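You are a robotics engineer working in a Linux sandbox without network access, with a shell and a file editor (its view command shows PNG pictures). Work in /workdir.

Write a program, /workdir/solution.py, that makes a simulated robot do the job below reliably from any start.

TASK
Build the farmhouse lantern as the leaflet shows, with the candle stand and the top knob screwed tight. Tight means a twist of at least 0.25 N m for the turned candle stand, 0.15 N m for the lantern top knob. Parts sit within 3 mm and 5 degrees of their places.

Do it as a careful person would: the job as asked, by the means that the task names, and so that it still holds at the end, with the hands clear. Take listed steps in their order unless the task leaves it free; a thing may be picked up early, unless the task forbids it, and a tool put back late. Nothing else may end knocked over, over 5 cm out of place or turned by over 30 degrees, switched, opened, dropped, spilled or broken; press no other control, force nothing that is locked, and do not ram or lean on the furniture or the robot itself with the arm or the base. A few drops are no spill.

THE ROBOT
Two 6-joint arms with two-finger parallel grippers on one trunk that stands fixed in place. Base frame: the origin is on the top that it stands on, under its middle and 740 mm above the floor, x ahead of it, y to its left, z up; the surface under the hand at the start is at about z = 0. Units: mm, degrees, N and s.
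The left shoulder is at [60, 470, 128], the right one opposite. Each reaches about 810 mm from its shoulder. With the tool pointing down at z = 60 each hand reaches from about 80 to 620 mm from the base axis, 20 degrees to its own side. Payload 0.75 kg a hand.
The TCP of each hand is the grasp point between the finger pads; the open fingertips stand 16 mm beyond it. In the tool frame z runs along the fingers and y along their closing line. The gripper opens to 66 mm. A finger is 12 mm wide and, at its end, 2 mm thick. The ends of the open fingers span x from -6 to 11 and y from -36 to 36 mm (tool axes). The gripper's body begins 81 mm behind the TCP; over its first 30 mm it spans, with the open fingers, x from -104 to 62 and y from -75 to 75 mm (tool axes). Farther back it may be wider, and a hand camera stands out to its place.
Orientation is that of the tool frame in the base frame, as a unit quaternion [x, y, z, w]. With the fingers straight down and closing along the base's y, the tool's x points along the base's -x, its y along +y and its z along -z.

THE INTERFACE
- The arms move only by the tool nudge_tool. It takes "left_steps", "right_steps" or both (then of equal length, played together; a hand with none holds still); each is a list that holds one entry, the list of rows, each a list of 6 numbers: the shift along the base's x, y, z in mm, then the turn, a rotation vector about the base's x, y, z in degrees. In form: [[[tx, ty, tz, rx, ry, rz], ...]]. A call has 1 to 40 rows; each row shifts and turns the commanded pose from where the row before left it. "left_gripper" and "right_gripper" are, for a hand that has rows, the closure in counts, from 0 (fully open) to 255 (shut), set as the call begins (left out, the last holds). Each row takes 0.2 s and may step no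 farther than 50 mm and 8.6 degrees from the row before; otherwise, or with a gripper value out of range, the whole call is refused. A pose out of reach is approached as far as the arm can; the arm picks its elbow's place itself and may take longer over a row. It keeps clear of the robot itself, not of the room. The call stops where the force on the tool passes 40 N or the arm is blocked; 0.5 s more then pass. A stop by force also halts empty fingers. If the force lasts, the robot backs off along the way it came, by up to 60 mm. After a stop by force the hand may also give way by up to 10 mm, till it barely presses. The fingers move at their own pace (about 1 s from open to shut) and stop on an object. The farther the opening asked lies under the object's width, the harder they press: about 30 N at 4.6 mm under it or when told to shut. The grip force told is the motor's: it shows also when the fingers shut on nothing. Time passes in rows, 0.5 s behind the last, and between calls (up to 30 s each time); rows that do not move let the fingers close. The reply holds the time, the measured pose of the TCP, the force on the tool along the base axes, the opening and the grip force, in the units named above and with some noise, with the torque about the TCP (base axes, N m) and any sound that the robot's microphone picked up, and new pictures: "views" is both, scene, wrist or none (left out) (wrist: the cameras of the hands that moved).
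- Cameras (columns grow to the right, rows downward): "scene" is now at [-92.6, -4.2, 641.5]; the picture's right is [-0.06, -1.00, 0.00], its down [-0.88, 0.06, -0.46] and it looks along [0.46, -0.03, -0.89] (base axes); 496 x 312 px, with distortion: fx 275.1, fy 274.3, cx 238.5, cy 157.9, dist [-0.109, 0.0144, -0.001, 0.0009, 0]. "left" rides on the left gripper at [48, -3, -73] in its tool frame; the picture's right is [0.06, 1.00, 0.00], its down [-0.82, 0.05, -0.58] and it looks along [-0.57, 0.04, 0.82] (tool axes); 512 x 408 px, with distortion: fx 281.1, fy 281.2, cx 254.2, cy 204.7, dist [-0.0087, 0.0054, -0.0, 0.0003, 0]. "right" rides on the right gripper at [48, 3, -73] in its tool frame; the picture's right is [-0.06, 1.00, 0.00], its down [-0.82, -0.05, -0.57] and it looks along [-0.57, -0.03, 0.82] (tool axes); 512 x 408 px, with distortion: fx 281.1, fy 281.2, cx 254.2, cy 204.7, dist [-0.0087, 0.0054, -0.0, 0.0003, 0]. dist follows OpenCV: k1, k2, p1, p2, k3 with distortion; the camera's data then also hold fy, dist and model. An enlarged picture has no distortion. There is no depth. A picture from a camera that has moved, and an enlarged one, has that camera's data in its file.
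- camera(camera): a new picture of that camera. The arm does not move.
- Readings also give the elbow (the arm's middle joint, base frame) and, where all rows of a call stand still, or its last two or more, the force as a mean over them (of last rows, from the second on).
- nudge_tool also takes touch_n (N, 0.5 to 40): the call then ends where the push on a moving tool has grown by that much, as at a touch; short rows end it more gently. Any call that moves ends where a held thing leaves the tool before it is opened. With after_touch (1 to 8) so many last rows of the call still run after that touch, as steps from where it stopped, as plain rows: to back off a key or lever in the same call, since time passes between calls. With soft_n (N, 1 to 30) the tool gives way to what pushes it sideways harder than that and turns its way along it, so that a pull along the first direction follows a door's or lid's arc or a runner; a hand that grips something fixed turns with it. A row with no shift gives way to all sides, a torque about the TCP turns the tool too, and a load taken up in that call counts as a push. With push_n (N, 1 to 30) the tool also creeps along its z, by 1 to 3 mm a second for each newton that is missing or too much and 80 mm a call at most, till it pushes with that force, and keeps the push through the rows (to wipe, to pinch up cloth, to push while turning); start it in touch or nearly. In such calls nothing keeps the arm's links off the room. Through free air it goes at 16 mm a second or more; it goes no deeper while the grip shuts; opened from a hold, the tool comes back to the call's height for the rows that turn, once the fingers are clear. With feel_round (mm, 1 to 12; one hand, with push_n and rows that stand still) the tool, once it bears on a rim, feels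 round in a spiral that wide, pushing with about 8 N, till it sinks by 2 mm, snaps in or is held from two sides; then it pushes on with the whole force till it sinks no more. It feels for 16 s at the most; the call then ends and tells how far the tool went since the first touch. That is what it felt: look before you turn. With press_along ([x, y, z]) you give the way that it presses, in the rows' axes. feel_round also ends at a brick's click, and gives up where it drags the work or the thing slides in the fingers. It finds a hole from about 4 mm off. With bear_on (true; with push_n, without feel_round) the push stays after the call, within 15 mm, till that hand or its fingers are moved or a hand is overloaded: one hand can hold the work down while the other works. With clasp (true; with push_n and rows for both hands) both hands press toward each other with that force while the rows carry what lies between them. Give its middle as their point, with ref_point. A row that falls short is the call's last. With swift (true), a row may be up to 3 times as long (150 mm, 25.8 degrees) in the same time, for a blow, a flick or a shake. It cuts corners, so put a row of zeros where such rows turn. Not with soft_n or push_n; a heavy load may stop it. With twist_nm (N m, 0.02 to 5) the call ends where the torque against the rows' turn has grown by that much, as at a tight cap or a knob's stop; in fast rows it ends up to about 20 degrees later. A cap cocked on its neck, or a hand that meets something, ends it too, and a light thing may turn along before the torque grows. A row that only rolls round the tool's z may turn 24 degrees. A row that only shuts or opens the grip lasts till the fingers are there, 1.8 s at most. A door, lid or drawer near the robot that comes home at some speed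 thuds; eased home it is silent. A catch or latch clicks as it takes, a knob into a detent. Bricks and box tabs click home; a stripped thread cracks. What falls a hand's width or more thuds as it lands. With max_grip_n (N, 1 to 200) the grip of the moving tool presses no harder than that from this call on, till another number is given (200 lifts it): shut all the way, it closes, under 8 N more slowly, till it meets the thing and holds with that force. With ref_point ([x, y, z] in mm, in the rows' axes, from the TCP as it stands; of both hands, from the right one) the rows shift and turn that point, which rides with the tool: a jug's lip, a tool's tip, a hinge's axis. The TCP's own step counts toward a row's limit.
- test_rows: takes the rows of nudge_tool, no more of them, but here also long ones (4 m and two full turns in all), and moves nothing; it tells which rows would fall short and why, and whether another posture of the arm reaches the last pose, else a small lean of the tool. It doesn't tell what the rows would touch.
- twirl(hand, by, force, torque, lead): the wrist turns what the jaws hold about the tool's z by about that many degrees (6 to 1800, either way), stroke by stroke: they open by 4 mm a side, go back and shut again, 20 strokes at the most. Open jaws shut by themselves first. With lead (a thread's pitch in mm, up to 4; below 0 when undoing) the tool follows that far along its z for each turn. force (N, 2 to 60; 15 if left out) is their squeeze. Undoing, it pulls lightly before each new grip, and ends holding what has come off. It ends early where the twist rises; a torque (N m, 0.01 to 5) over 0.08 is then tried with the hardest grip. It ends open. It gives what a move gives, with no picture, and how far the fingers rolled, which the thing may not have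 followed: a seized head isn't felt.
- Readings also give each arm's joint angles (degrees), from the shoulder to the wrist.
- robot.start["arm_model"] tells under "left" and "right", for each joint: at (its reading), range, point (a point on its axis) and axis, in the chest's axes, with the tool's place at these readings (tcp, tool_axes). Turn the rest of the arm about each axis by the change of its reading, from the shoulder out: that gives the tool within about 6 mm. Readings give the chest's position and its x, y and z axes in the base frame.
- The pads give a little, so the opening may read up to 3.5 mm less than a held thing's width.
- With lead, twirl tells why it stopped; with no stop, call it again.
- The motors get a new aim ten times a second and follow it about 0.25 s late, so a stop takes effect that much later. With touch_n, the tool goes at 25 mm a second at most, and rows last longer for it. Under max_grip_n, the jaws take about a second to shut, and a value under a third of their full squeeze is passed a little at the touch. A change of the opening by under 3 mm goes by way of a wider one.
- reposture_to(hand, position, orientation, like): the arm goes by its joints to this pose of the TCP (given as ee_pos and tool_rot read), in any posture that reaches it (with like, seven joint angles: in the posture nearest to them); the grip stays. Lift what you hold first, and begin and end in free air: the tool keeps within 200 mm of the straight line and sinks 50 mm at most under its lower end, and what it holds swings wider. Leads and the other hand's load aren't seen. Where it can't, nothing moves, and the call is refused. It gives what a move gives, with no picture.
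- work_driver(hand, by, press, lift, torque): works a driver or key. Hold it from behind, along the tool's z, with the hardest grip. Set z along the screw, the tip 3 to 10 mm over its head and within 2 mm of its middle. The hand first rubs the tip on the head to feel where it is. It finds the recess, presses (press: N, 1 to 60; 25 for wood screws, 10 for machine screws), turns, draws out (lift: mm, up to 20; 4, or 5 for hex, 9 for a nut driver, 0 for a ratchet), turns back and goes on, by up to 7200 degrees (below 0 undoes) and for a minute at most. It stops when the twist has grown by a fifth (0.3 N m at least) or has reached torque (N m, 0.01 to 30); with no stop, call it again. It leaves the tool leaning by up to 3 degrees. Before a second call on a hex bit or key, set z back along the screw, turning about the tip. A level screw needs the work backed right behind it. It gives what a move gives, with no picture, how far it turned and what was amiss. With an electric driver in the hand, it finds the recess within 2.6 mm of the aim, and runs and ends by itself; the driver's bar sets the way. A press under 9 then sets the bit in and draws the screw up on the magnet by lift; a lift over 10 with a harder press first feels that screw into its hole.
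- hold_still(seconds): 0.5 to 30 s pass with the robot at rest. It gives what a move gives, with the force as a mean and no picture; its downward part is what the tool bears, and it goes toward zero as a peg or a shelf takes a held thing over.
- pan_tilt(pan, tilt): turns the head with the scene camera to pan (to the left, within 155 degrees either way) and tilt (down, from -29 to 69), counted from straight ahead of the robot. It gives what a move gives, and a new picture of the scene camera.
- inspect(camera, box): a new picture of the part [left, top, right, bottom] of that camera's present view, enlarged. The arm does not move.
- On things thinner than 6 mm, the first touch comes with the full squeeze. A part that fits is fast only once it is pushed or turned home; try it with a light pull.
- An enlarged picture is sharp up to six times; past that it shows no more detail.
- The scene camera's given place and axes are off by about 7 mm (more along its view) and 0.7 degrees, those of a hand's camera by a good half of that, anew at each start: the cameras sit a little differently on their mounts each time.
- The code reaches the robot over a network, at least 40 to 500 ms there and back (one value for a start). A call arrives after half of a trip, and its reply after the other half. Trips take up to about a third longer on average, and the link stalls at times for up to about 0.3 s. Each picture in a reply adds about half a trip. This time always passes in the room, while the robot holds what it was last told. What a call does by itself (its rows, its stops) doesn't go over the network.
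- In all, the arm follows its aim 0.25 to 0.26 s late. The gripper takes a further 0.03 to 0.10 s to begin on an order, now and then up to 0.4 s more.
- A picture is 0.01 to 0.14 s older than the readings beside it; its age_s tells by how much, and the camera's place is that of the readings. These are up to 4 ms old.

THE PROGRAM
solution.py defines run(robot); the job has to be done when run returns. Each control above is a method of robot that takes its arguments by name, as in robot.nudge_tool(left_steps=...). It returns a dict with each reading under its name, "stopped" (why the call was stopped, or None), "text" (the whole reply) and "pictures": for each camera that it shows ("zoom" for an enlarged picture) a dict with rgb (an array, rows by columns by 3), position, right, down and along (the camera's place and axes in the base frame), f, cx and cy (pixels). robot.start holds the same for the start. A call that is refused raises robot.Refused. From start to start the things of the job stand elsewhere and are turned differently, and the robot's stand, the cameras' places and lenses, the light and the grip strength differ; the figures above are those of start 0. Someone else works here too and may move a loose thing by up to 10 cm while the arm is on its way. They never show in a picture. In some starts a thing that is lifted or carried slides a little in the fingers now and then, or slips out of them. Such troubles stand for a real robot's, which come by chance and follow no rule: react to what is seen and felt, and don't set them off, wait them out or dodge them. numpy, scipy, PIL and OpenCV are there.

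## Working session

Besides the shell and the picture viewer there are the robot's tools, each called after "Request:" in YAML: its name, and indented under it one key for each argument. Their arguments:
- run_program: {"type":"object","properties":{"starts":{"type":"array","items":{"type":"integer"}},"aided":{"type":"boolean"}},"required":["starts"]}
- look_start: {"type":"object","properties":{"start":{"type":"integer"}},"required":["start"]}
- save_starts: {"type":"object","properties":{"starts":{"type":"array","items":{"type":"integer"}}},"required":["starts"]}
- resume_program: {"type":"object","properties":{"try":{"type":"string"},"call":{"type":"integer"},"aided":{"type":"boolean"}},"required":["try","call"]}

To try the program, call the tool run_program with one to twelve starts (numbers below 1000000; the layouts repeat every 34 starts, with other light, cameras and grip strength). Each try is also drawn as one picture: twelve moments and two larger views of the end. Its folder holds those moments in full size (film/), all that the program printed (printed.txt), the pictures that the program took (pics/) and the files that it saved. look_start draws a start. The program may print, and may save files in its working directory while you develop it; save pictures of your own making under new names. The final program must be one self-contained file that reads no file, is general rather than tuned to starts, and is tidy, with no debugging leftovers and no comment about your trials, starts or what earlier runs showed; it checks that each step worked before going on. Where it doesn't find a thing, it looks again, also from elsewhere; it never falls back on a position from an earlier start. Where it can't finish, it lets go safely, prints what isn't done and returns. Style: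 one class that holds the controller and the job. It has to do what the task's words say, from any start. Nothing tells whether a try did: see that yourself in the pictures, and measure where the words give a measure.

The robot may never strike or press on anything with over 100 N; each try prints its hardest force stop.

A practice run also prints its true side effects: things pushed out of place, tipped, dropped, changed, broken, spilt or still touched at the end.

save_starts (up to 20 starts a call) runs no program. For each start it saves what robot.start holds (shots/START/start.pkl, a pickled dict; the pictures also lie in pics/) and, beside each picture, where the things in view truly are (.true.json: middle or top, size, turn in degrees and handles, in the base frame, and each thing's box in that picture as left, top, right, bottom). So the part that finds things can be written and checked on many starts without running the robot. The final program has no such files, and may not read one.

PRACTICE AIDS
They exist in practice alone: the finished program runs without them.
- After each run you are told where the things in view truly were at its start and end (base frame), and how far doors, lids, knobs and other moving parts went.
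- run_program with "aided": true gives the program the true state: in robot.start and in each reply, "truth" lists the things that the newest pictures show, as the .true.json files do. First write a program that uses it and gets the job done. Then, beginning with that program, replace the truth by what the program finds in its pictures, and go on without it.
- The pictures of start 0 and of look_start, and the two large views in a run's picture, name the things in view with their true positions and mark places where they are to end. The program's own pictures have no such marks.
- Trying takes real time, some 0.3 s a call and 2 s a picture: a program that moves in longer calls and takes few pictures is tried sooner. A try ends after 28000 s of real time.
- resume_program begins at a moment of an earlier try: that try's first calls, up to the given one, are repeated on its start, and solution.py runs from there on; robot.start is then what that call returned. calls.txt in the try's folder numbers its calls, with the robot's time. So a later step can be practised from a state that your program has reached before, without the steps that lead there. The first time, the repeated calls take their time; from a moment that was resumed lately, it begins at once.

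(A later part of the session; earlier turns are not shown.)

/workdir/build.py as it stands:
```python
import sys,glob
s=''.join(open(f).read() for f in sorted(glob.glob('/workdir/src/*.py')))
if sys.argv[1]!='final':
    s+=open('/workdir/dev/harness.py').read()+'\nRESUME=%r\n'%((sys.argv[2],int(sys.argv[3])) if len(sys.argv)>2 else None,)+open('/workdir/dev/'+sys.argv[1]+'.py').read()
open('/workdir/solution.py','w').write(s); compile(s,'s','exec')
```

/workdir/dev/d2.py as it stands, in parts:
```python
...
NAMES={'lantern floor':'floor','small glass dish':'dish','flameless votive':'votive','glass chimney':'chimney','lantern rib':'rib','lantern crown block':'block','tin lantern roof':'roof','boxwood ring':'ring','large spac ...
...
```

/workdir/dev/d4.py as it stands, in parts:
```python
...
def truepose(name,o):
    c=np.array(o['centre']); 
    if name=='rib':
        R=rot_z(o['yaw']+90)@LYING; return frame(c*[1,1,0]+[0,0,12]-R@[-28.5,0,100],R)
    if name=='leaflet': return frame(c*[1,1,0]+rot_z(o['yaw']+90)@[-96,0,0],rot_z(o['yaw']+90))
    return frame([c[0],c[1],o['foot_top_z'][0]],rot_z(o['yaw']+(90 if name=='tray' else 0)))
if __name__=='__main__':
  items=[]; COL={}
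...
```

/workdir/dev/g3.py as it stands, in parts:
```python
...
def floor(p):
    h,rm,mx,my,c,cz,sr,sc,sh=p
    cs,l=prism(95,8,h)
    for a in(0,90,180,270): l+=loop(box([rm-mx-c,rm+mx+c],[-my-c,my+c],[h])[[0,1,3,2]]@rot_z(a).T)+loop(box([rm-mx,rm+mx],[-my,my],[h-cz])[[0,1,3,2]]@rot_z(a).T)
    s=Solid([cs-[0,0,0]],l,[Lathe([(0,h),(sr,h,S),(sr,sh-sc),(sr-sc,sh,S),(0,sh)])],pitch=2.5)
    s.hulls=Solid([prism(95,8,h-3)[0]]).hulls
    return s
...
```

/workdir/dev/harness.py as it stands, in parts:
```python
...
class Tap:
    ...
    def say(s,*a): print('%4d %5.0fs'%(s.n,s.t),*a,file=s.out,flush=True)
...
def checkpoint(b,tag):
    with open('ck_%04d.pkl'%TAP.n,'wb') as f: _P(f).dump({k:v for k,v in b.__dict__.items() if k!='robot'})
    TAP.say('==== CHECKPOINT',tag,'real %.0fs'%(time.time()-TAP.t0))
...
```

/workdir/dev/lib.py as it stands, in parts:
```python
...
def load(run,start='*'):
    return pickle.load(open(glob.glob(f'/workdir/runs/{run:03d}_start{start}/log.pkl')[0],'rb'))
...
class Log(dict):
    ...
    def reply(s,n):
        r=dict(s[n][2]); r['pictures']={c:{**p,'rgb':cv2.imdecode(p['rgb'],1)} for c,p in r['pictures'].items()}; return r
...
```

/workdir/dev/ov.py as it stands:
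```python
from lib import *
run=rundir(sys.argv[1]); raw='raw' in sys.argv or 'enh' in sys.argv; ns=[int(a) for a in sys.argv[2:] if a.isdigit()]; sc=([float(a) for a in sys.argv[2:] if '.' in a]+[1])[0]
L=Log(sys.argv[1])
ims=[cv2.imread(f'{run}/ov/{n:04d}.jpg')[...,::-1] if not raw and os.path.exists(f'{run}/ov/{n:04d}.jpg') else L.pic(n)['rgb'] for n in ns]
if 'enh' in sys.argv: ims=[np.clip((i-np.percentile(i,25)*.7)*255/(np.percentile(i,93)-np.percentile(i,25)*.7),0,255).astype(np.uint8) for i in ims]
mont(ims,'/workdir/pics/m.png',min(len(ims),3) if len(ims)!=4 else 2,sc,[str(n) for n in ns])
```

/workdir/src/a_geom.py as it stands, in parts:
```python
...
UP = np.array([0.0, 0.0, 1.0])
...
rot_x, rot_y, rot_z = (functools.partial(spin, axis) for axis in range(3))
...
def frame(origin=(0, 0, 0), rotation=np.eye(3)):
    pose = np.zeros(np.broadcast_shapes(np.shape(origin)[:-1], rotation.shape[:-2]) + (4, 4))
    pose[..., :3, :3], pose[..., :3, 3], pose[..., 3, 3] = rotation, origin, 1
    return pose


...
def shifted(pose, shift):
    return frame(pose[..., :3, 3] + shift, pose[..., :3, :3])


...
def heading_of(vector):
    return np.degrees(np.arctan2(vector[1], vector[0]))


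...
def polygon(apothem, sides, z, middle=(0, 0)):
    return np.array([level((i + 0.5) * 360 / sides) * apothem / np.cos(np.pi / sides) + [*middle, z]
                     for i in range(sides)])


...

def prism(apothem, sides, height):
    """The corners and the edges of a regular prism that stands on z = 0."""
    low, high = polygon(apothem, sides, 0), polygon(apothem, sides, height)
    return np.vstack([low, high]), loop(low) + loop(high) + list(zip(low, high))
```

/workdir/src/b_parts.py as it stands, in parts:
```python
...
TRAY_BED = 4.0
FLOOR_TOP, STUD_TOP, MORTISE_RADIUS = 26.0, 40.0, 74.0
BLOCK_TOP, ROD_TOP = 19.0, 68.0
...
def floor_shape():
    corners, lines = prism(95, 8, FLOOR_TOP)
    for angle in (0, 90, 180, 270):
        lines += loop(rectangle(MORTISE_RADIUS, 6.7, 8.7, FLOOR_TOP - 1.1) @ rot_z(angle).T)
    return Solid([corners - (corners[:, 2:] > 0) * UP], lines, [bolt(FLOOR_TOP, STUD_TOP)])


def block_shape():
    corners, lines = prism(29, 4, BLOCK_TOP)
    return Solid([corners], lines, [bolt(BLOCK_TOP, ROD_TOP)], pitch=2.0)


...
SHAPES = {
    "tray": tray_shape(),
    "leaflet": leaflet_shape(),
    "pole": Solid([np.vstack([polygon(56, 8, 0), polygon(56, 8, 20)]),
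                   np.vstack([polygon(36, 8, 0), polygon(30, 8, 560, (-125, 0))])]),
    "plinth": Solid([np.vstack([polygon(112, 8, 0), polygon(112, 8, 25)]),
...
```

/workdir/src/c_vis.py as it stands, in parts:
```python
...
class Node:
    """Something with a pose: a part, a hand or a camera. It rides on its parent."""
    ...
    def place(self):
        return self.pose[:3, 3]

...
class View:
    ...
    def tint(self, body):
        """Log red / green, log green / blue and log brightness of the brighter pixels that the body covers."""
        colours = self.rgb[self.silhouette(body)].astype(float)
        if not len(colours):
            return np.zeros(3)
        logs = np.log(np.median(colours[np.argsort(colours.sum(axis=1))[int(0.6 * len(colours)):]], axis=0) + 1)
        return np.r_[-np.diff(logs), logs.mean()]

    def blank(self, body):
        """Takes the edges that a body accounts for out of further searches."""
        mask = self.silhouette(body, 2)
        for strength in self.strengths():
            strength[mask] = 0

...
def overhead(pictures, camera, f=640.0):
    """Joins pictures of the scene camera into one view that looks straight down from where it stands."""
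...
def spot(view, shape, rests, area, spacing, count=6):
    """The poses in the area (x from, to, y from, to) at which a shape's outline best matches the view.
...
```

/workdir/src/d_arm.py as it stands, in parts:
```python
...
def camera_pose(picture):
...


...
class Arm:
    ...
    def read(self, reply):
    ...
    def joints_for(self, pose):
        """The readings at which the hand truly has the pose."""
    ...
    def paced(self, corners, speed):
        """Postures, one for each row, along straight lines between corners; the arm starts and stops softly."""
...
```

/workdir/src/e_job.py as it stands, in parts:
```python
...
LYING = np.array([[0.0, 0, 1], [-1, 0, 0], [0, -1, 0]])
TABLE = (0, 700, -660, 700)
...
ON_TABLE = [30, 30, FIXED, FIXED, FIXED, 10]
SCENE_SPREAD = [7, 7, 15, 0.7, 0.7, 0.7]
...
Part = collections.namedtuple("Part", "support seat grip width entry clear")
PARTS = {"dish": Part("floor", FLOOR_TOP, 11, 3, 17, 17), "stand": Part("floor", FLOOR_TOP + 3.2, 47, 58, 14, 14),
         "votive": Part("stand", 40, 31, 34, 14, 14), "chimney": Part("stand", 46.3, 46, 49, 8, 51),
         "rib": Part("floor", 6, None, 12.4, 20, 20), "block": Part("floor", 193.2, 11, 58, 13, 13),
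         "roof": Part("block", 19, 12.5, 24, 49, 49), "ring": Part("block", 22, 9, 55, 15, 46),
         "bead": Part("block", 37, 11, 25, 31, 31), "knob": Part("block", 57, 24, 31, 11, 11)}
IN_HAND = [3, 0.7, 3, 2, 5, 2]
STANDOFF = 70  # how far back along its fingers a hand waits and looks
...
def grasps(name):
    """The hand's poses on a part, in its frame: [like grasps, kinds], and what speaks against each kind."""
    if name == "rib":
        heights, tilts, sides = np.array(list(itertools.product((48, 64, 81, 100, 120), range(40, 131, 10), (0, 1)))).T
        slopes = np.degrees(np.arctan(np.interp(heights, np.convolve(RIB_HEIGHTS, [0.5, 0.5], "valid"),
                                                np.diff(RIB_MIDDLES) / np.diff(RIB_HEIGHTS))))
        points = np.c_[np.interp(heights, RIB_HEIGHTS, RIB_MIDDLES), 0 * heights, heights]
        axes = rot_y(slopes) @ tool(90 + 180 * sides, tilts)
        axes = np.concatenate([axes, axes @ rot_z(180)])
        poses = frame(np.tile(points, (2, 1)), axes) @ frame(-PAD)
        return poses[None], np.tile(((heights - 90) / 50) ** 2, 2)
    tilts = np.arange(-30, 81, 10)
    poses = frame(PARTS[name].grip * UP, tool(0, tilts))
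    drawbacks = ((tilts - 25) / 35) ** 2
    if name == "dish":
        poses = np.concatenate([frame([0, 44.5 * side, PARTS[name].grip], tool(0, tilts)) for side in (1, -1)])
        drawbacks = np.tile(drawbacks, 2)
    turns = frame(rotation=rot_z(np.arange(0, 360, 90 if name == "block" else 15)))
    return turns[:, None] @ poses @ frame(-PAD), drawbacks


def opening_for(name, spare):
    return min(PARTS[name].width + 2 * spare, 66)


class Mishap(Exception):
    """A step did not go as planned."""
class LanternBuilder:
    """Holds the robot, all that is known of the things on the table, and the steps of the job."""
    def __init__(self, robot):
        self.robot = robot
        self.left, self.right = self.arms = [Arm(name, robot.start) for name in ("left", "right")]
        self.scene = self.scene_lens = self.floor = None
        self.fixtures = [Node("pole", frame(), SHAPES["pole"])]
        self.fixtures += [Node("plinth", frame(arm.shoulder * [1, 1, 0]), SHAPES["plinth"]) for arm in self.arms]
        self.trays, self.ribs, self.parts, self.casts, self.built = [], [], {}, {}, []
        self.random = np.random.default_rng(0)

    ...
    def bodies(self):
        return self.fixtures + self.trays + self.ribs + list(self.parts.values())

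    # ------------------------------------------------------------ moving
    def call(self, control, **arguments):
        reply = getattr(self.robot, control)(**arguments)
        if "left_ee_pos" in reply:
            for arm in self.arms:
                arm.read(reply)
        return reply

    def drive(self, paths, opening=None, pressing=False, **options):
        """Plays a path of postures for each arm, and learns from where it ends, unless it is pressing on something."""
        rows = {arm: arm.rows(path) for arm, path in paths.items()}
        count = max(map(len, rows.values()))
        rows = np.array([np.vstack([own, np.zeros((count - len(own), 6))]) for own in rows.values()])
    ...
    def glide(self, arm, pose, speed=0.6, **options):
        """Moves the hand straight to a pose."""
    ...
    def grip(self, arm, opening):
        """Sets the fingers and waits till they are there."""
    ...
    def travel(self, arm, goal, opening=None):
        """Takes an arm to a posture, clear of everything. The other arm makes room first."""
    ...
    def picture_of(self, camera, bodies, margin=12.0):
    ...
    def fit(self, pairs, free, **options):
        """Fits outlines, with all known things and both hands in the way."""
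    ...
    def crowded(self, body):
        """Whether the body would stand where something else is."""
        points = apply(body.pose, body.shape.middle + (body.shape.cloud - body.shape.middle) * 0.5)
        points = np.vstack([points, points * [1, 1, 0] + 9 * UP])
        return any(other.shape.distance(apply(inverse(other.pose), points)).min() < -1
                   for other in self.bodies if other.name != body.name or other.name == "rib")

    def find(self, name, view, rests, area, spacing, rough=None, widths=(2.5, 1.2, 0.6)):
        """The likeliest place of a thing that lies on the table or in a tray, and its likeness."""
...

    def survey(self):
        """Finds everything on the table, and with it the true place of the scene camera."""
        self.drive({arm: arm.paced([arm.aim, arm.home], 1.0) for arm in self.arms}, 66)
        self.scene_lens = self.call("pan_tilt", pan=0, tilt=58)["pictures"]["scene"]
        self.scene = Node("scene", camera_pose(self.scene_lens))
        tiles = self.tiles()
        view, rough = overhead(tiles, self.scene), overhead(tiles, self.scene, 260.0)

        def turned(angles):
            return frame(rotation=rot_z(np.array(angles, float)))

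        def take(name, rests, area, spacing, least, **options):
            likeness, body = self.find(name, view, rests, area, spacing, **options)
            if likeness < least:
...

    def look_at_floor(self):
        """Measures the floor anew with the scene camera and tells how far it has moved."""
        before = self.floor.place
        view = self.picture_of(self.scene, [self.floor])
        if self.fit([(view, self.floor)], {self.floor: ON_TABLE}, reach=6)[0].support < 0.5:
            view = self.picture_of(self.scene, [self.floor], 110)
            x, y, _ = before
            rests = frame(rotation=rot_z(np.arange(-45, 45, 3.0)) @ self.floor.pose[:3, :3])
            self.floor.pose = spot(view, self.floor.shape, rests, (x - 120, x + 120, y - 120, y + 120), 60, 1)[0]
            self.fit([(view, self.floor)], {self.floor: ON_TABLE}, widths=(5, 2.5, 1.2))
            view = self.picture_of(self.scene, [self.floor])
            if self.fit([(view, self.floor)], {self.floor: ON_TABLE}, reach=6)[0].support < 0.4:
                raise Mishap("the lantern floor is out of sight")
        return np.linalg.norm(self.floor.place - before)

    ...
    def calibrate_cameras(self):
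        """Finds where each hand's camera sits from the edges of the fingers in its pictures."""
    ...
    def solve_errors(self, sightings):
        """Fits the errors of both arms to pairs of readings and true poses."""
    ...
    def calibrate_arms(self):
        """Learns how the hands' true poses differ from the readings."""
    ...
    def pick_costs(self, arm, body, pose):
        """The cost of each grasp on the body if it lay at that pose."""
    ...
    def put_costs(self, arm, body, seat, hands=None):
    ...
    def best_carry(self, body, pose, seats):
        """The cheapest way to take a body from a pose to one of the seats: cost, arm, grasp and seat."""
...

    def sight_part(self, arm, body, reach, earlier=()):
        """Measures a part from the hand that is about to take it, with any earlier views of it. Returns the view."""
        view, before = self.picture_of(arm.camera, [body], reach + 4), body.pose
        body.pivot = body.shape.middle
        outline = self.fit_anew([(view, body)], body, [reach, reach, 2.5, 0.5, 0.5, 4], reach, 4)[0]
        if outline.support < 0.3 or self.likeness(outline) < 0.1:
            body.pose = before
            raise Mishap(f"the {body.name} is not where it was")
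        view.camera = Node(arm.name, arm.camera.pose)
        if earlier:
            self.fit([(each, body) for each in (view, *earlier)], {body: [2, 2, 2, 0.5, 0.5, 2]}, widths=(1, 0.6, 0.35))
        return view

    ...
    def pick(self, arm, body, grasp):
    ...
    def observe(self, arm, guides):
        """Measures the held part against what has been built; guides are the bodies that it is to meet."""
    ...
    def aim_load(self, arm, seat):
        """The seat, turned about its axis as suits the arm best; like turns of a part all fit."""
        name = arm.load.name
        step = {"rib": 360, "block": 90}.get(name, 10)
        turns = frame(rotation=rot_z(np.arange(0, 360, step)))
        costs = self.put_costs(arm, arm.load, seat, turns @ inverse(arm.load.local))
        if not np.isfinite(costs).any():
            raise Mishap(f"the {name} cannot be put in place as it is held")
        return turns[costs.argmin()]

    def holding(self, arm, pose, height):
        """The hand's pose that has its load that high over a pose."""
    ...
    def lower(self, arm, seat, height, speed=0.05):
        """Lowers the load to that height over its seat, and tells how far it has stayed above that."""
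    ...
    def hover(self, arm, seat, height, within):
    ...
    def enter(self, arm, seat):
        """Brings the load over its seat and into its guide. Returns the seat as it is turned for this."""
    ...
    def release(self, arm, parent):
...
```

```bash
cd /workdir; cut -c1-420 $(ls -d runs/* | tail -1)/trace.txt
```

```text
  55   139s best_carry dish [ 400.5 -268.1    4. ] ([256.5  14.   26. ]) -> (0.51,right,[-36.8  25.3  21. ],[256.5  14.   26. ]) [0 calls 1.0s] 
  56   144s travel right [ 36.7   9.7 103.1  -2.5  68.4 -28.9] 21 ->  [1 calls 0.0s] [ 36.6  10.2 103.4  -2.2  68.4 -29.4]
  57   144s sight_part right dish 20 -> . [1 calls 0.2s] moved [ 2.1  1.3 -2.7  0.3 -0.1 -0. ] r:dis 0.72/254 like 0.31
  58   146s settle right [ 365.6 -241.8   46.4] 2.50 ->  [1 calls 0.0s] [ 0.4  0.4  1.2  0.1 -0.3  0.1]
  59   146s sight_part right dish 4 (.) -> . [1 calls 0.3s] moved [-0.1 -0.1 -0.2  0.3 -0.   0. ] r:dis 0.86/262 like 0.31
  61   150s settle right [ 365.5 -241.8   22.2] 1.50 ->  [2 calls 0.0s] [-0.8 -0.3 -0.   0.1  0.   0.4]
  62   152s grip right 0 ->  [1 calls 0.0s] (2.9, 32.3)
  64   154s sight_load right -> . [1 calls 0.4s] moved [-1.8  0.9 -0.3  0.   0.4 -0.6] r:dis 0.86/174 w 2.8
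  64   154s pick right dish [-36.8  25.3  21. ] ->  [9 calls 1.0s] 
  65   159s travel right [ 71.7  32.1  71.8  -2.3  76.9 -37. ] ->  [1 calls 0.1s] [ 71.3  32.5  71.6  -2.1  77.1 -37.3]
  66   159s sight_load right -> . [1 calls 0.4s] moved [ 0. -0. -0. -0.  0.  0.] r:dis 0.83/175 w 2.8
  68   159s observe right () ->  [3 calls 0.6s] bias [-0.5  0.  -0.5  0.1 -0.2 -0.2] load [-0.   0.   0.   0.1  0.1  0.1]
             r:flo 0.90/88 r:dis 0.84/175 r:flo 0.86/111 r:dis 0.83/175 s:flo 0.80/90
             rel [ 2.1 -0.8 60.7] true [ 2. -1. 63.] tilt 0.3/0 yaw 45.0
  69   161s settle right [213.9   4.7  68.9] 2.00 [  1.  -43.6  20.8] ->  [1 calls 0.0s] [ 0.  -0.7 -0.6 -0.1 -0.1  0. ]
  70   161s sight_load right -> . [1 calls 0.4s] moved [0.  0.  0.  0.1 0.1 0. ] r:dis 0.87/175 w 2.8
  72   161s observe right () ->  [3 calls 0.5s] bias [-0.3  0.6 -0.4  0.4 -0.3 -0.3] load [-0.  -0.   0.1  0.1  0.1  0. ]
             r:flo 0.88/82 r:dis 0.85/175 r:flo 0.88/105 r:dis 0.84/175 s:flo 0.86/86
             rel [ 0.4 -0.1 55.7] true [ 1.  0. 59.] tilt 0.4/0 yaw 46.0
  73   164s settle right [213.9   4.7  67. ] 1.00 [  1.  -43.7  20.8] ->  [1 calls 0.0s] [-0.1  0.5  1.2  0.3 -0.1 -0.2]
  75   166s sight_load right -> . [1 calls 0.4s] moved [-0.  -0.  -0.3 -0.3 -0.5 -0. ] r:dis 0.82/156 w 2.8
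  75   166s lower right [256.5  14.   26. ] 10 -> -0.00 [2 calls 0.4s] xy [-0.6  0.8] F [-0.1 -0.6 -1. ] rel [-0.5  0.7 44. ] true [-1.  0. 46.] tilt 0.7/0 yaw 46.0
  77   169s sight_load right -> . [1 calls 0.4s] moved [-0.1  0.1  0.3  0.7  0.1 -0. ] r:dis 0.83/155 w 2.8
  77   169s lower right [256.5  14.   26. ] -2 0.15 -> 2.66 [2 calls 0.4s] xy [0.1 0. ] F [-1.9 -7.4  0.6] rel [ 0.   0.  34.7] true [ 0.  0. 38.] tilt 0.8/1 yaw 46.0
  78   171s grip right 13 ->  [1 calls 0.0s] (12.7, 0.2)
  79   173s release right floor ->  [2 calls 0.0s] 
  79   173s ==== CHECKPOINT dish real 50s
  80   178s travel right [ 48.6 -23.3 131.5  -2.3  73.   44.4] 66 ->  [1 calls 0.0s] [ 51.1 -23.8 129.5  -4.2  75.9  46.7]
  81   178s sight_part right stand 20 -> . [1 calls 0.4s] moved [ 2.7  0.5 -2.4  0.   0.2 -0. ] r:sta 0.83/342 like 0.42
  83   183s settle right [ 202.5 -305.7   82.5] 2.50 ->  [2 calls 0.0s] [ 0.7 -0.   1.2  0.2  0.   0.1]
  84   183s sight_part right stand 4 (.) -> . [1 calls 0.3s] moved [-0.   0.1  0.2 -0.1 -0.   0. ] r:sta 0.89/348 like 0.18
  85   185s settle right [ 202.3 -305.6   58.8] 1.50 ->  [1 calls 0.0s] [-0.4  0.2 -0.3 -0.1  0.1  0.2]
  86   187s grip right 0 ->  [1 calls 0.0s] (56.9, 32.0)
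  88   189s sight_load right -> . [1 calls 0.6s] moved [ 0.5 -0.   0.   0.1 -0.1  0. ] r:sta 0.92/340 w 56.9
  88   189s pick right stand [ 3.5  0.  57. ] ->  [9 calls 1.3s] 
  89   192s    !! nudge_tool stopped in row 8 (right hand): the held thing left the tool; the commanded pose is now the measured one stopped in row 8 (right hand): the held thing left the tool; the commanded pose is now the measured one
  89   192s travel right [67.2 36.2 57.2 -2.  87.7 98.3] MISHAP the right arm met something on its way
  89   192s Traceback (most recent call last):
  File "solution.py", line 1410, in run
    try: main(b)
         ~~~~^^^
  File "solution.py", line 1423, in main
    b.travel(arm,arm.joints_for(b.holding(arm,seat,28))); b.observe(arm,[]); b.hover(arm,seat,19,2); b.observe(arm,[]); b.hover(arm,seat,17,1)
    ~~~~~~~~^^^^^^^^^^^^^^^^^^^^^^^^^^^^^^^^^^^^^^^^^^^^
  File "solution.py", line 1383, in g
    try: r=f(s,*a,**k)
           ~^^^^^^^^^^
  File "solution.py", line 973, in travel
    raise Mishap(f"the {arm.name} arm met something on its way")
<run_path>.Mishap: the right arm met something on its way

  89   192s END real 78s cpu 6s
```

```bash
cd /workdir
python3 - <<'E'
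s=open('src/b_parts.py').read()
s=s.replace("FLOOR_TOP, STUD_TOP, MORTISE_RADIUS = 26.0, 40.0, 74.0","FLOOR_FEET, FLOOR_TOP, STUD_TOP, MORTISE_RADIUS = 3.0, 29.0, 43.0, 74.0")
s=s.replace("corners, lines = prism(95, 8, FLOOR_TOP)","corners, lines = prism(95, 8, FLOOR_FEET, FLOOR_TOP)").replace("corners - (corners[:, 2:] > 0) * UP","corners - (corners[:, 2:] > FLOOR_FEET) * UP")
s=s.replace("prism(29, 4, BLOCK_TOP)","prism(29, 4, 0, BLOCK_TOP)")
open('src/b_parts.py','w').write(s)
s=open('src/a_geom.py').read()
s=s.replace('''def prism(apothem, sides, height):
    """The corners and the edges of a regular prism that stands on z = 0."""
    low, high = polygon(apothem, sides, 0), polygon(apothem, sides, height)''','''def prism(apothem, sides, bottom, top):
    """The corners and the edges of an upright regular prism."""
    low, high = polygon(apothem, sides, bottom), polygon(apothem, sides, top)''')
open('src/a_geom.py','w').write(s)
s=open('src/e_job.py').read()
a=s.index('PARTS = {'); b=s.index('IN_HAND =')
s=s[:a]+'''PARTS = {"dish": Part("floor", FLOOR_TOP, 11, 3, 14, 14), "stand": Part("floor", FLOOR_TOP + 3.5, 47, 58, 10.5, 13),
         "votive": Part("stand", 40, 31, 34, 14, 14), "chimney": Part("stand", 46.3, 46, 49, 8, 51),
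         "rib": Part("floor", FLOOR_TOP - 20, None, 12.4, 20, 20), "block": Part("floor", 196.2, 11, 58, 13, 13),
         "roof": Part("block", 19, 12.5, 24, 49, 49), "ring": Part("block", 22, 9, 55, 15, 46),
         "bead": Part("block", 37, 11, 25, 31, 31), "knob": Part("block", 57, 24, 31, 11, 11)}
'''+s[b:]
s=s.replace('''            for arm in self.arms:
                arm.read(reply)
        return reply
''','''            for arm in self.arms:
                arm.read(reply)
                if arm.load and (arm.opening < PARTS[arm.load.name].width / 2 or "left the tool" in (reply["stopped"] or "")):
                    body, arm.load, arm.aim = arm.load, None, arm.joints
                    self.forget(body)
                    raise Mishap(f"the {body.name} slipped out of the fingers")
        return reply
''')
# survey split into first look and search for what is missing
a=s.index('    def survey(self'); b=s.index('    def look_at_floor(')
s=s[:a]+'''    def overview(self):
        """A fine and a rough view of the whole table from above."""
        tiles = self.tiles()
        return overhead(tiles, self.scene), overhead(tiles, self.scene, 260.0)

    def survey(self):
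        """Finds everything on the table, and with it the true place of the scene camera."""
        self.drive({arm: arm.paced([arm.aim, arm.home], 1.0) for arm in self.arms}, 66)
        self.scene_lens = self.call("pan_tilt", pan=0, tilt=58)["pictures"]["scene"]
        self.scene = Node("scene", camera_pose(self.scene_lens))
        view, rough = self.overview()
        pose = spot(rough, SHAPES["floor"], turned(range(0, 90, 5)), (60, 540, -240, 300), 160, 1)[0]
        self.floor = Node("floor", pose, SHAPES["floor"])
        free = {self.scene: SCENE_SPREAD, self.floor: ON_TABLE}
        if fit([(view, self.floor)], free, widths=(5, 2.5, 1.2, 0.6))[0].support < 0.6:
            raise Mishap("the lantern floor was not found")
        self.built = [self.floor]
        self.casts["scene"] = view.tint(self.floor)
        for body in self.fixtures[1:] + [self.floor]:
            rough.blank(body)
        for name, rests, area, spacing, least in (
                ("leaflet", turned(range(-12, 13, 4)), (460, 620, -200, 280), 80, 0.25),
                ("tray", turned(np.arange(-15, 16, 2.5)), (220, 460, 180, 500), 160, 0.2),
                ("tray", turned(np.arange(-15, 16, 2.5)), (220, 460, -480, -160), 160, 0.2)):
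            likeness, body = self.find(name, view, rests, area, spacing, rough, (6, 3, 1.5))
            if likeness > least:
                self.fixtures.append(body)
        self.find_loose(view, ["rib"])
        known = [self.floor] + self.trays + self.loose
        free = {self.scene: SCENE_SPREAD, **{body: ON_TABLE for body in known}}
        fit([(view, body) for body in known], free, widths=(3, 2, 1.2, 0.6, 0.35))
        self.find_loose(view, SEARCH_ORDER)

    def count(self, name):
        return sum(body.name == name for body in self.bodies)

    def forget(self, body):
        for group in (self.loose, self.built):
            if body in group:
                group.remove(body)

    def find_loose(self, view, names):
        """Searches the table for those of the named parts whose places are not known."""
        for body in self.bodies:
            if body.name not in ("tray", "pole"):
                view.blank(body)
        for name in names:
            for _ in range(STEPS.count(name) - self.count(name)):
                if name == "rib":
                    search = shifted(turned(range(-12, 13, 2)) @ frame(rotation=LYING), 8 * UP), (120, 360, 100, 580), 120
                else:
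                    search = (turned(np.arange(0, 90, 7.5)), TABLE, 140) if name == "block" else (turned([0]), TABLE, 70)
                likeness, body = self.find(name, view, *search)
                if likeness > (0.25 if name in ("rib", "stand", "roof", "block") else 0.12):
                    self.loose.append(body)
                    view.blank(body)

    def resurvey(self):
        """Looks whether the loose parts still are where they were, and searches for those that are not."""
        self.look_at_floor()
        view = self.overview()[0]
        for body in list(self.loose):
            trial = Node(body.name, body.pose, body.shape)
            outline = fit([(view, trial)], {trial: ON_TABLE}, reach=10, widths=(1.2, 0.6))[0]
            if self.likeness(outline) < 0.15 or np.linalg.norm(trial.place - body.place) > 6:
                self.forget(body)
        self.find_loose(view, SEARCH_ORDER)

'''+s[b:]
s=s.replace('''        self.trays, self.ribs, self.parts, self.casts, self.built = [], [], {}, {}, []
''','''        self.loose, self.built, self.casts = [], [], {}
''')
s=s.replace('''        return self.fixtures + self.trays + self.ribs + list(self.parts.values())
''','''        return self.fixtures + self.loose + self.built

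    @property
    def trays(self):
        return [body for body in self.fixtures if body.name == "tray"]

    def part(self, name):
        """The part of that name in the lantern, if it is there."""
        return next((body for body in self.built if body.name == name), None)
''')
s=s.replace('''IN_HAND =''','''STEPS = ["dish", "stand", "votive", "chimney", "rib", "rib", "rib", "rib", "block", "roof", "ring", "bead", "knob"]
SEARCH_ORDER = ["rib", "stand", "roof", "block", "votive", "dish", "chimney", "ring", "knob", "bead"]
IN_HAND =''',1)
s=s.replace('''def opening_for(''','''def turned(angles):
    return frame(rotation=rot_z(np.array(angles, float)))


def opening_for(''')
s=s.replace('''                   for other in self.bodies if other.name != body.name or other.name == "rib")''','''                   for other in self.bodies)''')
s=s.replace("turns = frame(rotation=rot_z(np.arange(0, 360, 90 if name == \"block\" else 15)))","turns = turned(range(0, 360, 90 if name == \"block\" else 15))")
s=s.replace("turns = frame(rotation=rot_z(np.arange(0, 360, step)))","turns = turned(range(0, 360, step))")
s=s.replace("def sight_part(self, arm, body, reach, earlier=()):","def sight_part(self, arm, body, reach, earlier=()):")
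s=s.replace("if outline.support < 0.3 or self.likeness(outline) < 0.1:","if outline.support < 0.35 or outline.strength < 0.12:")
open('src/e_job.py','w').write(s)
E
cat > dev/x1.py <<'E'
def loose(b,n): return [x for x in b.loose if x.name==n][0]
def main(b):
    b.survey(); b.calibrate_cameras(); S=b.calibrate_arms(); TAP.say((b.solve_errors(S)[32:].reshape(-1,6)*[.7,.7,.7,.25,.25,.25]).std(0),b.left.errors,b.right.errors)
    checkpoint(b,'calibrated')
    d=loose(b,'dish'); seat=b.floor.pose@frame(29*UP)
    c,arm,g,seat=b.best_carry(d,d.pose,[seat]); b.pick(arm,d,g)
    seat=b.enter(arm,seat); b.lower(arm,seat,-2,.15); b.release(arm,b.floor); b.loose.remove(d); b.built.append(d); d.pose=seat
    checkpoint(b,'dish')
    for _ in range(3):
      try:
        d=loose(b,'stand'); seat=b.floor.pose@frame(32.5*UP); arm=b.right
        c=b.pick_costs(arm,d,d.pose)[:,3]; b.pick(arm,d,grasps('stand')[0][c.argmin(),3])
        seat=seat@b.aim_load(arm,seat); arm.bias=np.zeros(6)
        b.travel(arm,arm.joints_for(b.holding(arm,seat,26))); b.observe(arm,[]); b.hover(arm,seat,16,2); b.observe(arm,[]); b.hover(arm,seat,14,1)
        break
      except Mishap as e: b.grip(arm,66); b.glide(arm,shifted(arm.hand.pose,60*UP)); b.travel(arm,arm.home); b.resurvey()
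    checkpoint(b,'hover')
    for h in (10,7,4,1): b.lower(arm,seat,h)
    b.observe(arm,[])
    checkpoint(b,'on'); arm.load=None
    for i in range(3):
        r=b.call('twirl',hand='right',by=540,force=20,lead=1.25); TAP.say(arm.joints,arm.hand.place,arm.torque,arm.opening); b.picture_of(b.scene,[b.floor]); TAP.say(TAP.truth['stand'],TAP.truth['floor'])
E
python3 build.py x1
cat > dev/p1.py <<'E'
# offline: rib feasibility per layout
from d4 import *
import json
def layout(k):
    st=pickle.load(open(f'/workdir/shots/{k}/start.pkl','rb')); b=LanternBuilder(type('R',(),{'start':st})); T={}
    for f in glob.glob(f'/workdir/shots/{k}/pics/*.true.json'):
        J=json.load(open(f)); J=J if isinstance(J,list) else J.get('things',J)
        for o in J: T[(o['name'],round(o['centre'][1]/20))]=o
    for o in T.values():
        n=NAMES[o['name']]; x=Node(n,truepose(n,o),SHAPES[n])
        if n=='floor': b.floor=x; b.built=[x]
        elif n in('tray','leaflet'): b.fixtures.append(x)
        else: b.loose.append(x)
    return b
def stack(b,names):
    for n in names:
        x=([y for y in b.loose if y.name==n] or [Node(n,frame(),SHAPES[n])])[0]; b.forget(x); P=PARTS[n]; x.pose=b.part(P.support).pose@frame(P.seat*UP); b.built.append(x)
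if __name__=='__main__':
  for k in range(17):
    b=layout(k); stack(b,STEPS[:4]); ribs=[x for x in b.loose if x.name=='rib']; r=ribs[0]; t=time.time()
    M=b.floor.pose@turned([0,90,180,270])@frame([74,0,9]); pk=b.pick_costs(b.left,r,r.pose)[0]; dr=grasps('rib')[1]; out=[]
    for i in range(4):
        a=(pk+1.5*b.put_costs(b.left,r,M[i])[0]+dr).min(); keep=list(b.built); b.built+=[Node('rib',M[j],SHAPES['rib']) for j in range(4) if j!=i]
        c=(pk+1.5*b.put_costs(b.left,r,M[i])[0]+dr).min(); e=[b.put_costs(x,r,M[i]).min() for x in b.arms]; b.built=keep; out.append('%4.0f: %4.1f %4.1f (%3.1f %3.1f)'%(heading_of(M[i][:3,0]),a,c,*e))
    print(k,b.floor.place[:2],' | '.join(out),'%.1fs'%(time.time()-t),len(b.fixtures),flush=True)
E
cd dev; (python3 p1.py > a.txt 2>&1 &)
```

```text
(no output)
```

Request:
run_program:
  starts: [9]
  aided: true

```text
start 9: the program ran to its end; ended at 277 s after 116 calls; force stops 0; side effects: none; picture: runs/013_start9/film.png
truly, at the start (base frame, mm): lantern floor middle [263.0, 11.0, 22.0], turned -166.0 degrees; small glass dish middle [408.0, -270.0, 12.0], turned 0.0 degrees; flameless votive middle [599.0, -274.0, 29.0], turned -176.0 degrees; glass chimney middle [278.0, -155.0, 31.0], turned 86.0 degrees; lantern rib middle [320.0, 366.0, 13.0], turned -90.0 degrees; lantern rib middle [328.0, 319.0, 13.0], turned -90.0 degrees; lantern rib middle [320.0, 272.0, 13.0], turned -90.0 degrees; lantern rib middle [328.0, 225.0, 13.0], turned -90.0 degrees; lantern crown block middle [298.0, -284.0, 38.0], turned 146.0 degrees; tin lantern roof middle [219.0, -424.0, 13.0], turned -120.0 degrees; boxwood ring middle [380.0, -170.0, 7.0], turned -55.0 degrees; large spacer bead middle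 [445.0, -89.0, 10.0], turned 24.0 degrees; turned candle stand middle [204.0, -308.0, 31.0], turned -136.0 degrees; lantern top knob middle [222.0, 498.0, 20.0], turned 40.0 degrees; lantern parts tray middle [320.0, -335.0, 7.0], turned -90.0 degrees; lantern rib tray middle [320.0, 295.0, 7.0], turned -90.0 degrees
truly, at the end (base frame, mm): lantern floor middle [265.0, 5.0, 22.0], turned 101.0 degrees; small glass dish middle [265.0, 4.0, 37.0], turned -47.0 degrees; flameless votive middle [599.0, -274.0, 29.0], turned -176.0 degrees; glass chimney middle [278.0, -155.0, 31.0], turned 86.0 degrees; lantern rib middle [320.0, 366.0, 13.0], turned -90.0 degrees; lantern rib middle [328.0, 319.0, 13.0], turned -90.0 degrees; lantern rib middle [320.0, 272.0, 13.0], turned -90.0 degrees; lantern rib middle [328.0, 225.0, 13.0], turned -90.0 degrees; lantern crown block middle [298.0, -284.0, 38.0], turned 146.0 degrees; tin lantern roof middle [219.0, -424.0, 13.0], turned -120.0 degrees; boxwood ring middle [380.0, -170.0, 7.0], turned -55.0 degrees; turned candle stand middle [265.0, 5.0, 64.0], turned -73.0 degrees; lantern top knob middle [222.0, 498.0, 20.0], turned 40.0 degrees; lantern rib tray middle [320.0, 295.0, 7.0], turned -90.0 degrees; lantern leaflet middle [596.0, 5.0, 133.0], turned -91.0 degrees; lantern parts tray middle [320.0, -335.0, 7.0], turned -90.0 degrees
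```

```bash
cd /workdir; cut -c1-520 $(ls -d runs/* | tail -1)/trace.txt | grep -v "sight_floor\|travel\|settle\|r:flo"; cat dev/a.txt
```

```text
  14     4s survey ->  [14 calls 10.3s] 
  20    20s calibrate_cameras ->  [6 calls 0.3s] 
  38    80s look_at_floor -> 0.15 [1 calls 0.1s] 
  55   134s look_at_floor -> 0.01 [1 calls 0.1s] 
  55   134s [0.3 0.2 0.3 0.2 0.2 0.1] [-0.6  0.   0.1  3.   0.7  0.2 -0.6  0.   1.   0.  -0.   0.  -6.5 -0.1 -0. ] [-0.4 -0.3  0.4  2.4 -1.3  4.9 -0.5  0.3  0.5 -0.  -0.   0.  -7.2 -0.2  0.9]
  55   134s ==== CHECKPOINT calibrated real 155s
  55   134s best_carry dish [ 401.1 -268.1    4. ] ([255.9  14.2  29. ]) -> (0.51,right,[-36.8  25.3  21. ],[255.9  14.2  29. ]) [0 calls 1.0s] 
  57   140s sight_part right dish 20 -> . [1 calls 0.2s] moved [ 1.1  1.8 -0.1  0.2 -0.1 -0. ] r:dis 0.75/256 like 0.31
  60   144s sight_part right dish 4 (.) -> . [1 calls 0.3s] moved [-0.   0.3  0.6  0.4 -0.1  0.1] r:dis 0.85/260 like 0.30
  62   148s grip right 0 ->  [1 calls 0.0s] (2.5, 32.0)
  64   150s sight_load right -> . [1 calls 0.4s] moved [-1.7  0.9  0.1 -0.1  0.5 -0.6] r:dis 0.86/176 w 2.5
  64   150s pick right dish [-36.8  25.3  21. ] ->  [9 calls 0.9s] 
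  66   154s sight_load right -> . [1 calls 0.3s] moved [-0.  -0.   0.1 -0.1 -0.   0. ] r:dis 0.86/177 w 2.5
  68   154s observe right () ->  [3 calls 0.5s] bias [-0.1 -0.2 -0.5  0.2 -0.1 -0.2] load [-0.  -0.  -0.1 -0.2 -0.   0.1]
             rel [ 2.3 -2.2 60.2] true [ 3. -2. 60.] tilt 0.6/1 yaw 45.0
  70   157s sight_load right -> . [1 calls 0.4s] moved [-0.  -0.   0.3  0.1 -0.  -0. ] r:dis 0.86/177 w 2.5
  72   157s observe right () ->  [3 calls 0.5s] bias [-0.2 -0.2 -0.8  0.2 -0.1 -0.2] load [-0.  -0.   0.1  0.1  0.   0. ]
             rel [ 0.7  0.6 55.8] true [ 1.  1. 56.] tilt 0.5/0 yaw 46.0
  75   162s sight_load right -> . [1 calls 0.4s] moved [-0.  -0.   0.2  0.  -0.   0. ] r:dis 0.85/157 w 2.5
  75   162s lower right [255.9  14.2  29. ] 7 -> -0.29 [2 calls 0.4s] xy [0.1 0.3] F [ 0.1  0.5 -1. ] rel [ 0.1  0.3 43.7] true [ 1.  0. 44.] tilt 0.2/0 yaw 46.0
  77   165s sight_load right -> . [1 calls 0.2s] moved [-0.   0.1  0.1  0.2  0.3 -0. ] r:dis 0.84/153 w 2.4
  77   165s lower right [255.9  14.2  29. ] -2 0.15 -> 2.49 [2 calls 0.3s] xy [0.3 0.7] F [ 1.6  4.  -0.2] rel [ 0.3  0.7 37.5] true [ 1.  1. 37.] tilt 0.6/0 yaw 46.0
  78   166s grip right 13 ->  [1 calls 0.0s] (12.9, 0.1)
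  79   168s release right floor ->  [2 calls 0.0s] 
  79   168s ==== CHECKPOINT dish real 194s
  81   174s sight_part right stand 20 -> . [1 calls 0.2s] moved [ 2.   1.1  0.1  0.1  0.3 -0. ] r:sta 0.85/340 like 0.38
  84   178s sight_part right stand 4 (.) -> . [1 calls 0.3s] moved [ 0.5  0.  -0.2 -0.1 -0.6 -0. ] r:sta 0.90/346 like 0.13
  86   182s grip right 0 ->  [1 calls 0.0s] (56.9, 32.4)
  88   184s sight_load right -> . [1 calls 0.6s] moved [-0.1  0.  -0.5 -0.1  0.4  0. ] r:sta 0.91/339 w 56.9
  88   184s pick right stand [ 3.5  0.  57. ] ->  [9 calls 1.1s] 
  90   194s sight_load right -> . [1 calls 0.5s] moved [ 0.  -0.1  0.1  0.3 -0.1 -0. ] r:sta 0.90/340 w 56.9
  92   194s observe right () ->  [3 calls 0.8s] bias [-1.4 -1.  -0.5  0.4 -0.7 -0.2] load [ 0.4 -0.1 -0.6  0.4 -0.   1.7]
             rel [-2.  -2.3 77.9] true [-1. -1. 77.] tilt 1.5/3 yaw 19.0
  96   200s sight_load right -> . [1 calls 0.5s] moved [-0.4  0.1  0.7 -0.2 -0.1  0. ] r:sta 0.90/342 w 56.9
  98   200s observe right () ->  [3 calls 0.7s] bias [-1.3 -1.2 -0.5  0.2 -0.4 -0.2] load [-0.2  0.   0.3 -0.1 -0.1  1.8]
             rel [-0.6 -0.1 75.6] true [ 0.  1. 75.] tilt 0.4/1 yaw 21.0
  99   202s ==== CHECKPOINT hover real 254s
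 101   204s sight_load right -> . [1 calls 0.5s] moved [-0.2  0.1  0.3  0.  -0.1  0. ] r:sta 0.90/340 w 56.9
 101   204s lower right [255.9  14.2  32.5] 10 -> 0.32 [2 calls 0.5s] xy [-0.3 -0.3] F [-0.5 -2.5 -2. ] rel [-0.3 -0.2 69.8] true [ 1.  1. 70.] tilt 0.1/1 yaw 23.0
 103   207s sight_load right -> . [1 calls 0.6s] moved [-0.   0.   0.   0.  -0.1  0. ] r:sta 0.87/340 w 56.9
 103   207s lower right [255.9  14.2  32.5] 7 -> 3.03 [2 calls 0.6s] xy [-0.6 -0.3] F [-2.8 -6.3 -2.6] rel [-0.5 -0.4 69.5] true [ 1.  1. 69.] tilt 0.2/1 yaw 23.0
 105   210s sight_load right -> . [1 calls 0.6s] moved [-0.  -0.   0.   0.  -0.3 -0. ] r:sta 0.88/339 w 56.9
 105   210s lower right [255.9  14.2  32.5] 4 -> 3.70 [2 calls 0.6s] xy [-1.  -0.5] F [-1.3 -3.5 -1.1] rel [-0.9 -0.7 67.2] true [ 1.  1. 67.] tilt 0.6/1 yaw 23.0
 107   212s sight_load right -> . [1 calls 0.7s] moved [ 0.   0.  -0.   0.1  0.6  0. ] r:sta 0.89/342 w 56.9
 107   212s lower right [255.9  14.2  32.5] 1 -> 5.10 [2 calls 0.7s] xy [-1.  -0.9] F [-0.9 -1.   1.5] rel [-1.1 -1.  65.6] true [ 0.  1. 65.] tilt 0.4/0 yaw 23.0
 108   212s sight_load right -> . [1 calls 0.4s] moved [ 0. -0. -0.  0. -0.  0.] r:sta 0.89/342 w 56.9
 110   212s observe right () ->  [3 calls 0.7s] bias [-0.9 -1.2 -0.7  0.6 -0.2 -0.4] load [ 0.  -0.1  0.1 -0.2 -0.3  0.8]
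             rel [-0.9 -0.7 65.3] true [ 0.  1. 65.] tilt 0.5/0 yaw 23.0
 110   212s ==== CHECKPOINT on real 287s
 111   271s    !! twirl the force on the tool changed by as much as was asked; the commanded pose is now the measured one stopped: the force on the tool changed by as much as was asked; the commanded pose is now the measured one|fingers rolled: 456.0|strokes: 4
 111   271s [67.6 36.8 58.1 -2.  86.8 41.8] [254.   12.3 106.6] [ 0.1 -0.1  0. ] 65.7
 112   271s [{'name': 'turned candle stand', 'centre': [265.0, 5.0, 64.0], 'size': [58.0, 58.0, 54.0], 'yaw': -73.0, 'tilt': 0, 'foot_top_z': [37.0, 91.0]}] [{'name': 'lantern floor', 'centre': [265.0, 5.0, 22.0], 'size': [190.0, 190.0, 43.0], 'yaw': 101.0, 'tilt': 0, 'foot_top_z': [0.0, 43.0]}]
 113   275s    !! twirl the jaws are shut, and hold nothing fingers rolled: 0.0|strokes: 0|stopped: the jaws are shut, and hold nothing
 113   275s [67.7 36.9 57.7 -2.  87.6 41.9] [252.9  11.3 108.2] [0.1 0.  0. ] 0.1
 114   275s [{'name': 'turned candle stand', 'centre': [265.0, 5.0, 64.0], 'size': [58.0, 58.0, 54.0], 'yaw': -73.0, 'tilt': 0, 'foot_top_z': [37.0, 91.0]}] [{'name': 'lantern floor', 'centre': [265.0, 5.0, 22.0], 'size': [190.0, 190.0, 43.0], 'yaw': 101.0, 'tilt': 0, 'foot_top_z': [0.0, 43.0]}]
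 115   277s    !! twirl the jaws are shut, and hold nothing fingers rolled: 0.0|strokes: 0|stopped: the jaws are shut, and hold nothing
 115   277s [67.6 36.9 57.6 -2.  87.7 41.9] [253.2  11.5 108.4] [ 0.1 -0.  -0. ] 0.1
 116   277s [{'name': 'turned candle stand', 'centre': [265.0, 5.0, 64.0], 'size': [58.0, 58.0, 54.0], 'yaw': -73.0, 'tilt': 0, 'foot_top_z': [37.0, 91.0]}] [{'name': 'lantern floor', 'centre': [265.0, 5.0, 22.0], 'size': [190.0, 190.0, 43.0], 'yaw': 101.0, 'tilt': 0, 'foot_top_z': [0.0, 43.0]}]
 116   277s END real 359s cpu 29s
0 [384.   6.]  -89:  2.2  2.4 (0.8 0.6) |    1:  inf  inf (1.8 1.6) |   91:  inf  inf (0.6 0.9) | -179:  3.0  4.2 (1.6 1.4) 1.4s 5
1 [392. -12.]  -85:  2.8  4.1 (1.6 0.8) |    5:  inf  inf (2.0 1.3) |   95:  inf  inf (0.5 1.0) | -175:  3.3  4.5 (1.8 1.2) 1.2s 5
2 [287. 127.] -173:  4.4  6.4 (3.0 1.5) |  -83:  3.3  3.4 (1.5 0.3) |    7:  inf  inf (3.6 1.6) |   97:  8.0  inf (0.9 inf) 1.2s 5
3 [180. -90.] -101:  inf  inf (inf 0.7) |  -11:  inf  inf (2.8 6.8) |   79:  inf  inf (inf 1.1) |  169:  4.1  5.7 (2.6 9.4) 1.0s 5
4 [303.  66.] -142:  7.5 17.6 (9.3 0.4) |  -52:  3.1 13.9 (1.0 1.9) |   38:  inf  inf (9.2 2.4) |  128:  0.5  0.9 (0.5 2.1) 1.4s 5
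5 [333.  87.]  -98:  2.2  3.2 (1.7 0.3) |   -8:  inf  inf (1.9 3.0) |   82:  inf  inf (1.2 inf) |  172:  0.9  2.4 (1.4 2.8) 1.3s 5
6 [311.   9.]  168:  0.9  2.3 (1.4 4.0) | -102:  1.7  2.4 (1.2 0.4) |  -12:  inf  inf (1.7 4.3) |   78:  inf  inf (0.9 2.2) 1.6s 5
7 [368. 125.]  -10:  inf  inf (1.6 2.6) |   80:  inf  inf (1.8 inf) |  170:  1.9  2.9 (1.1 2.5) | -100:  4.7  5.0 (2.3 inf) 1.4s 5
8 [404.  39.]  -17:  inf  inf (0.8 3.3) |   73:  inf  inf (1.6 inf) |  163:  0.6  1.3 (0.7 3.0) | -107:  2.1  3.4 (1.9 0.3) 1.4s 5
9 [263.  11.] -166:  7.6 10.0 (5.5 1.6) |  -76:  2.9  4.0 (1.4 0.8) |   14:  inf  inf (inf 1.9) |  104:  5.1  5.1 (1.9 4.8) 1.1s 5
10 [334.  93.]  -66:  1.6  1.8 (0.9 0.9) |   24:  inf  inf (7.7 1.7) |  114:  2.7  3.4 (0.5 0.9) | -156:  4.7  8.1 (5.2 0.6) 1.6s 5
11 [379.  90.]  -69:  2.2  2.2 (0.8 0.8) |   21:  inf  inf (4.1 8.3) |  111: 10.3  inf (0.5 1.0) | -159:  5.4  7.5 (3.7 0.5) 1.6s 5
12 [393. -23.]  -93:  1.0  1.8 (1.0 0.6) |   -3:  inf  inf (1.3 1.9) |   87:  inf  inf (0.6 0.8) |  177:  0.8  2.1 (1.2 1.6) 1.5s 5
13 [389.  54.]   22:  inf  inf (4.2 2.3) |  112:  inf  inf (0.4 1.2) | -158:  3.0  6.2 (3.9 0.5) |  -68:  1.4  2.4 (1.4 1.1) 1.2s 5
14 [344. 146.]   89:  inf  inf (1.3 inf) |  179:  2.6  4.2 (1.6 1.5) |  -91:  4.1  4.3 (1.9 1.2) |   -1:  inf  inf (2.3 1.5) 1.4s 5
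15 [372.  -6.]  -89:  2.2  2.5 (0.9 0.6) |    1:  inf  inf (1.9 1.8) |   91:  inf  inf (0.6 0.8) | -179:  3.2  4.4 (1.7 1.5) 1.5s 5
16 [233.  89.]    3:  inf  inf (4.1 3.1) |   93:  6.9  6.9 (0.7 inf) | -177:  5.2  7.5 (3.7 2.8) |  -87:  8.7  inf (5.8 inf) 1.6s 5
```

```bash
cd /workdir
python3 dev/ov.py 13 108 109 110 112 1.3; ls runs/013_start9/film; grep -n "moving parts\|went" runs/013_start9/printed.txt | head
```

```text
00_0s.png
01_17s.png
02_34s.png
03_63s.png
04_86s.png
05_99s.png
06_113s.png
07_134s.png
08_150s.png
09_178s.png
10_204s.png
11_277s.png
```

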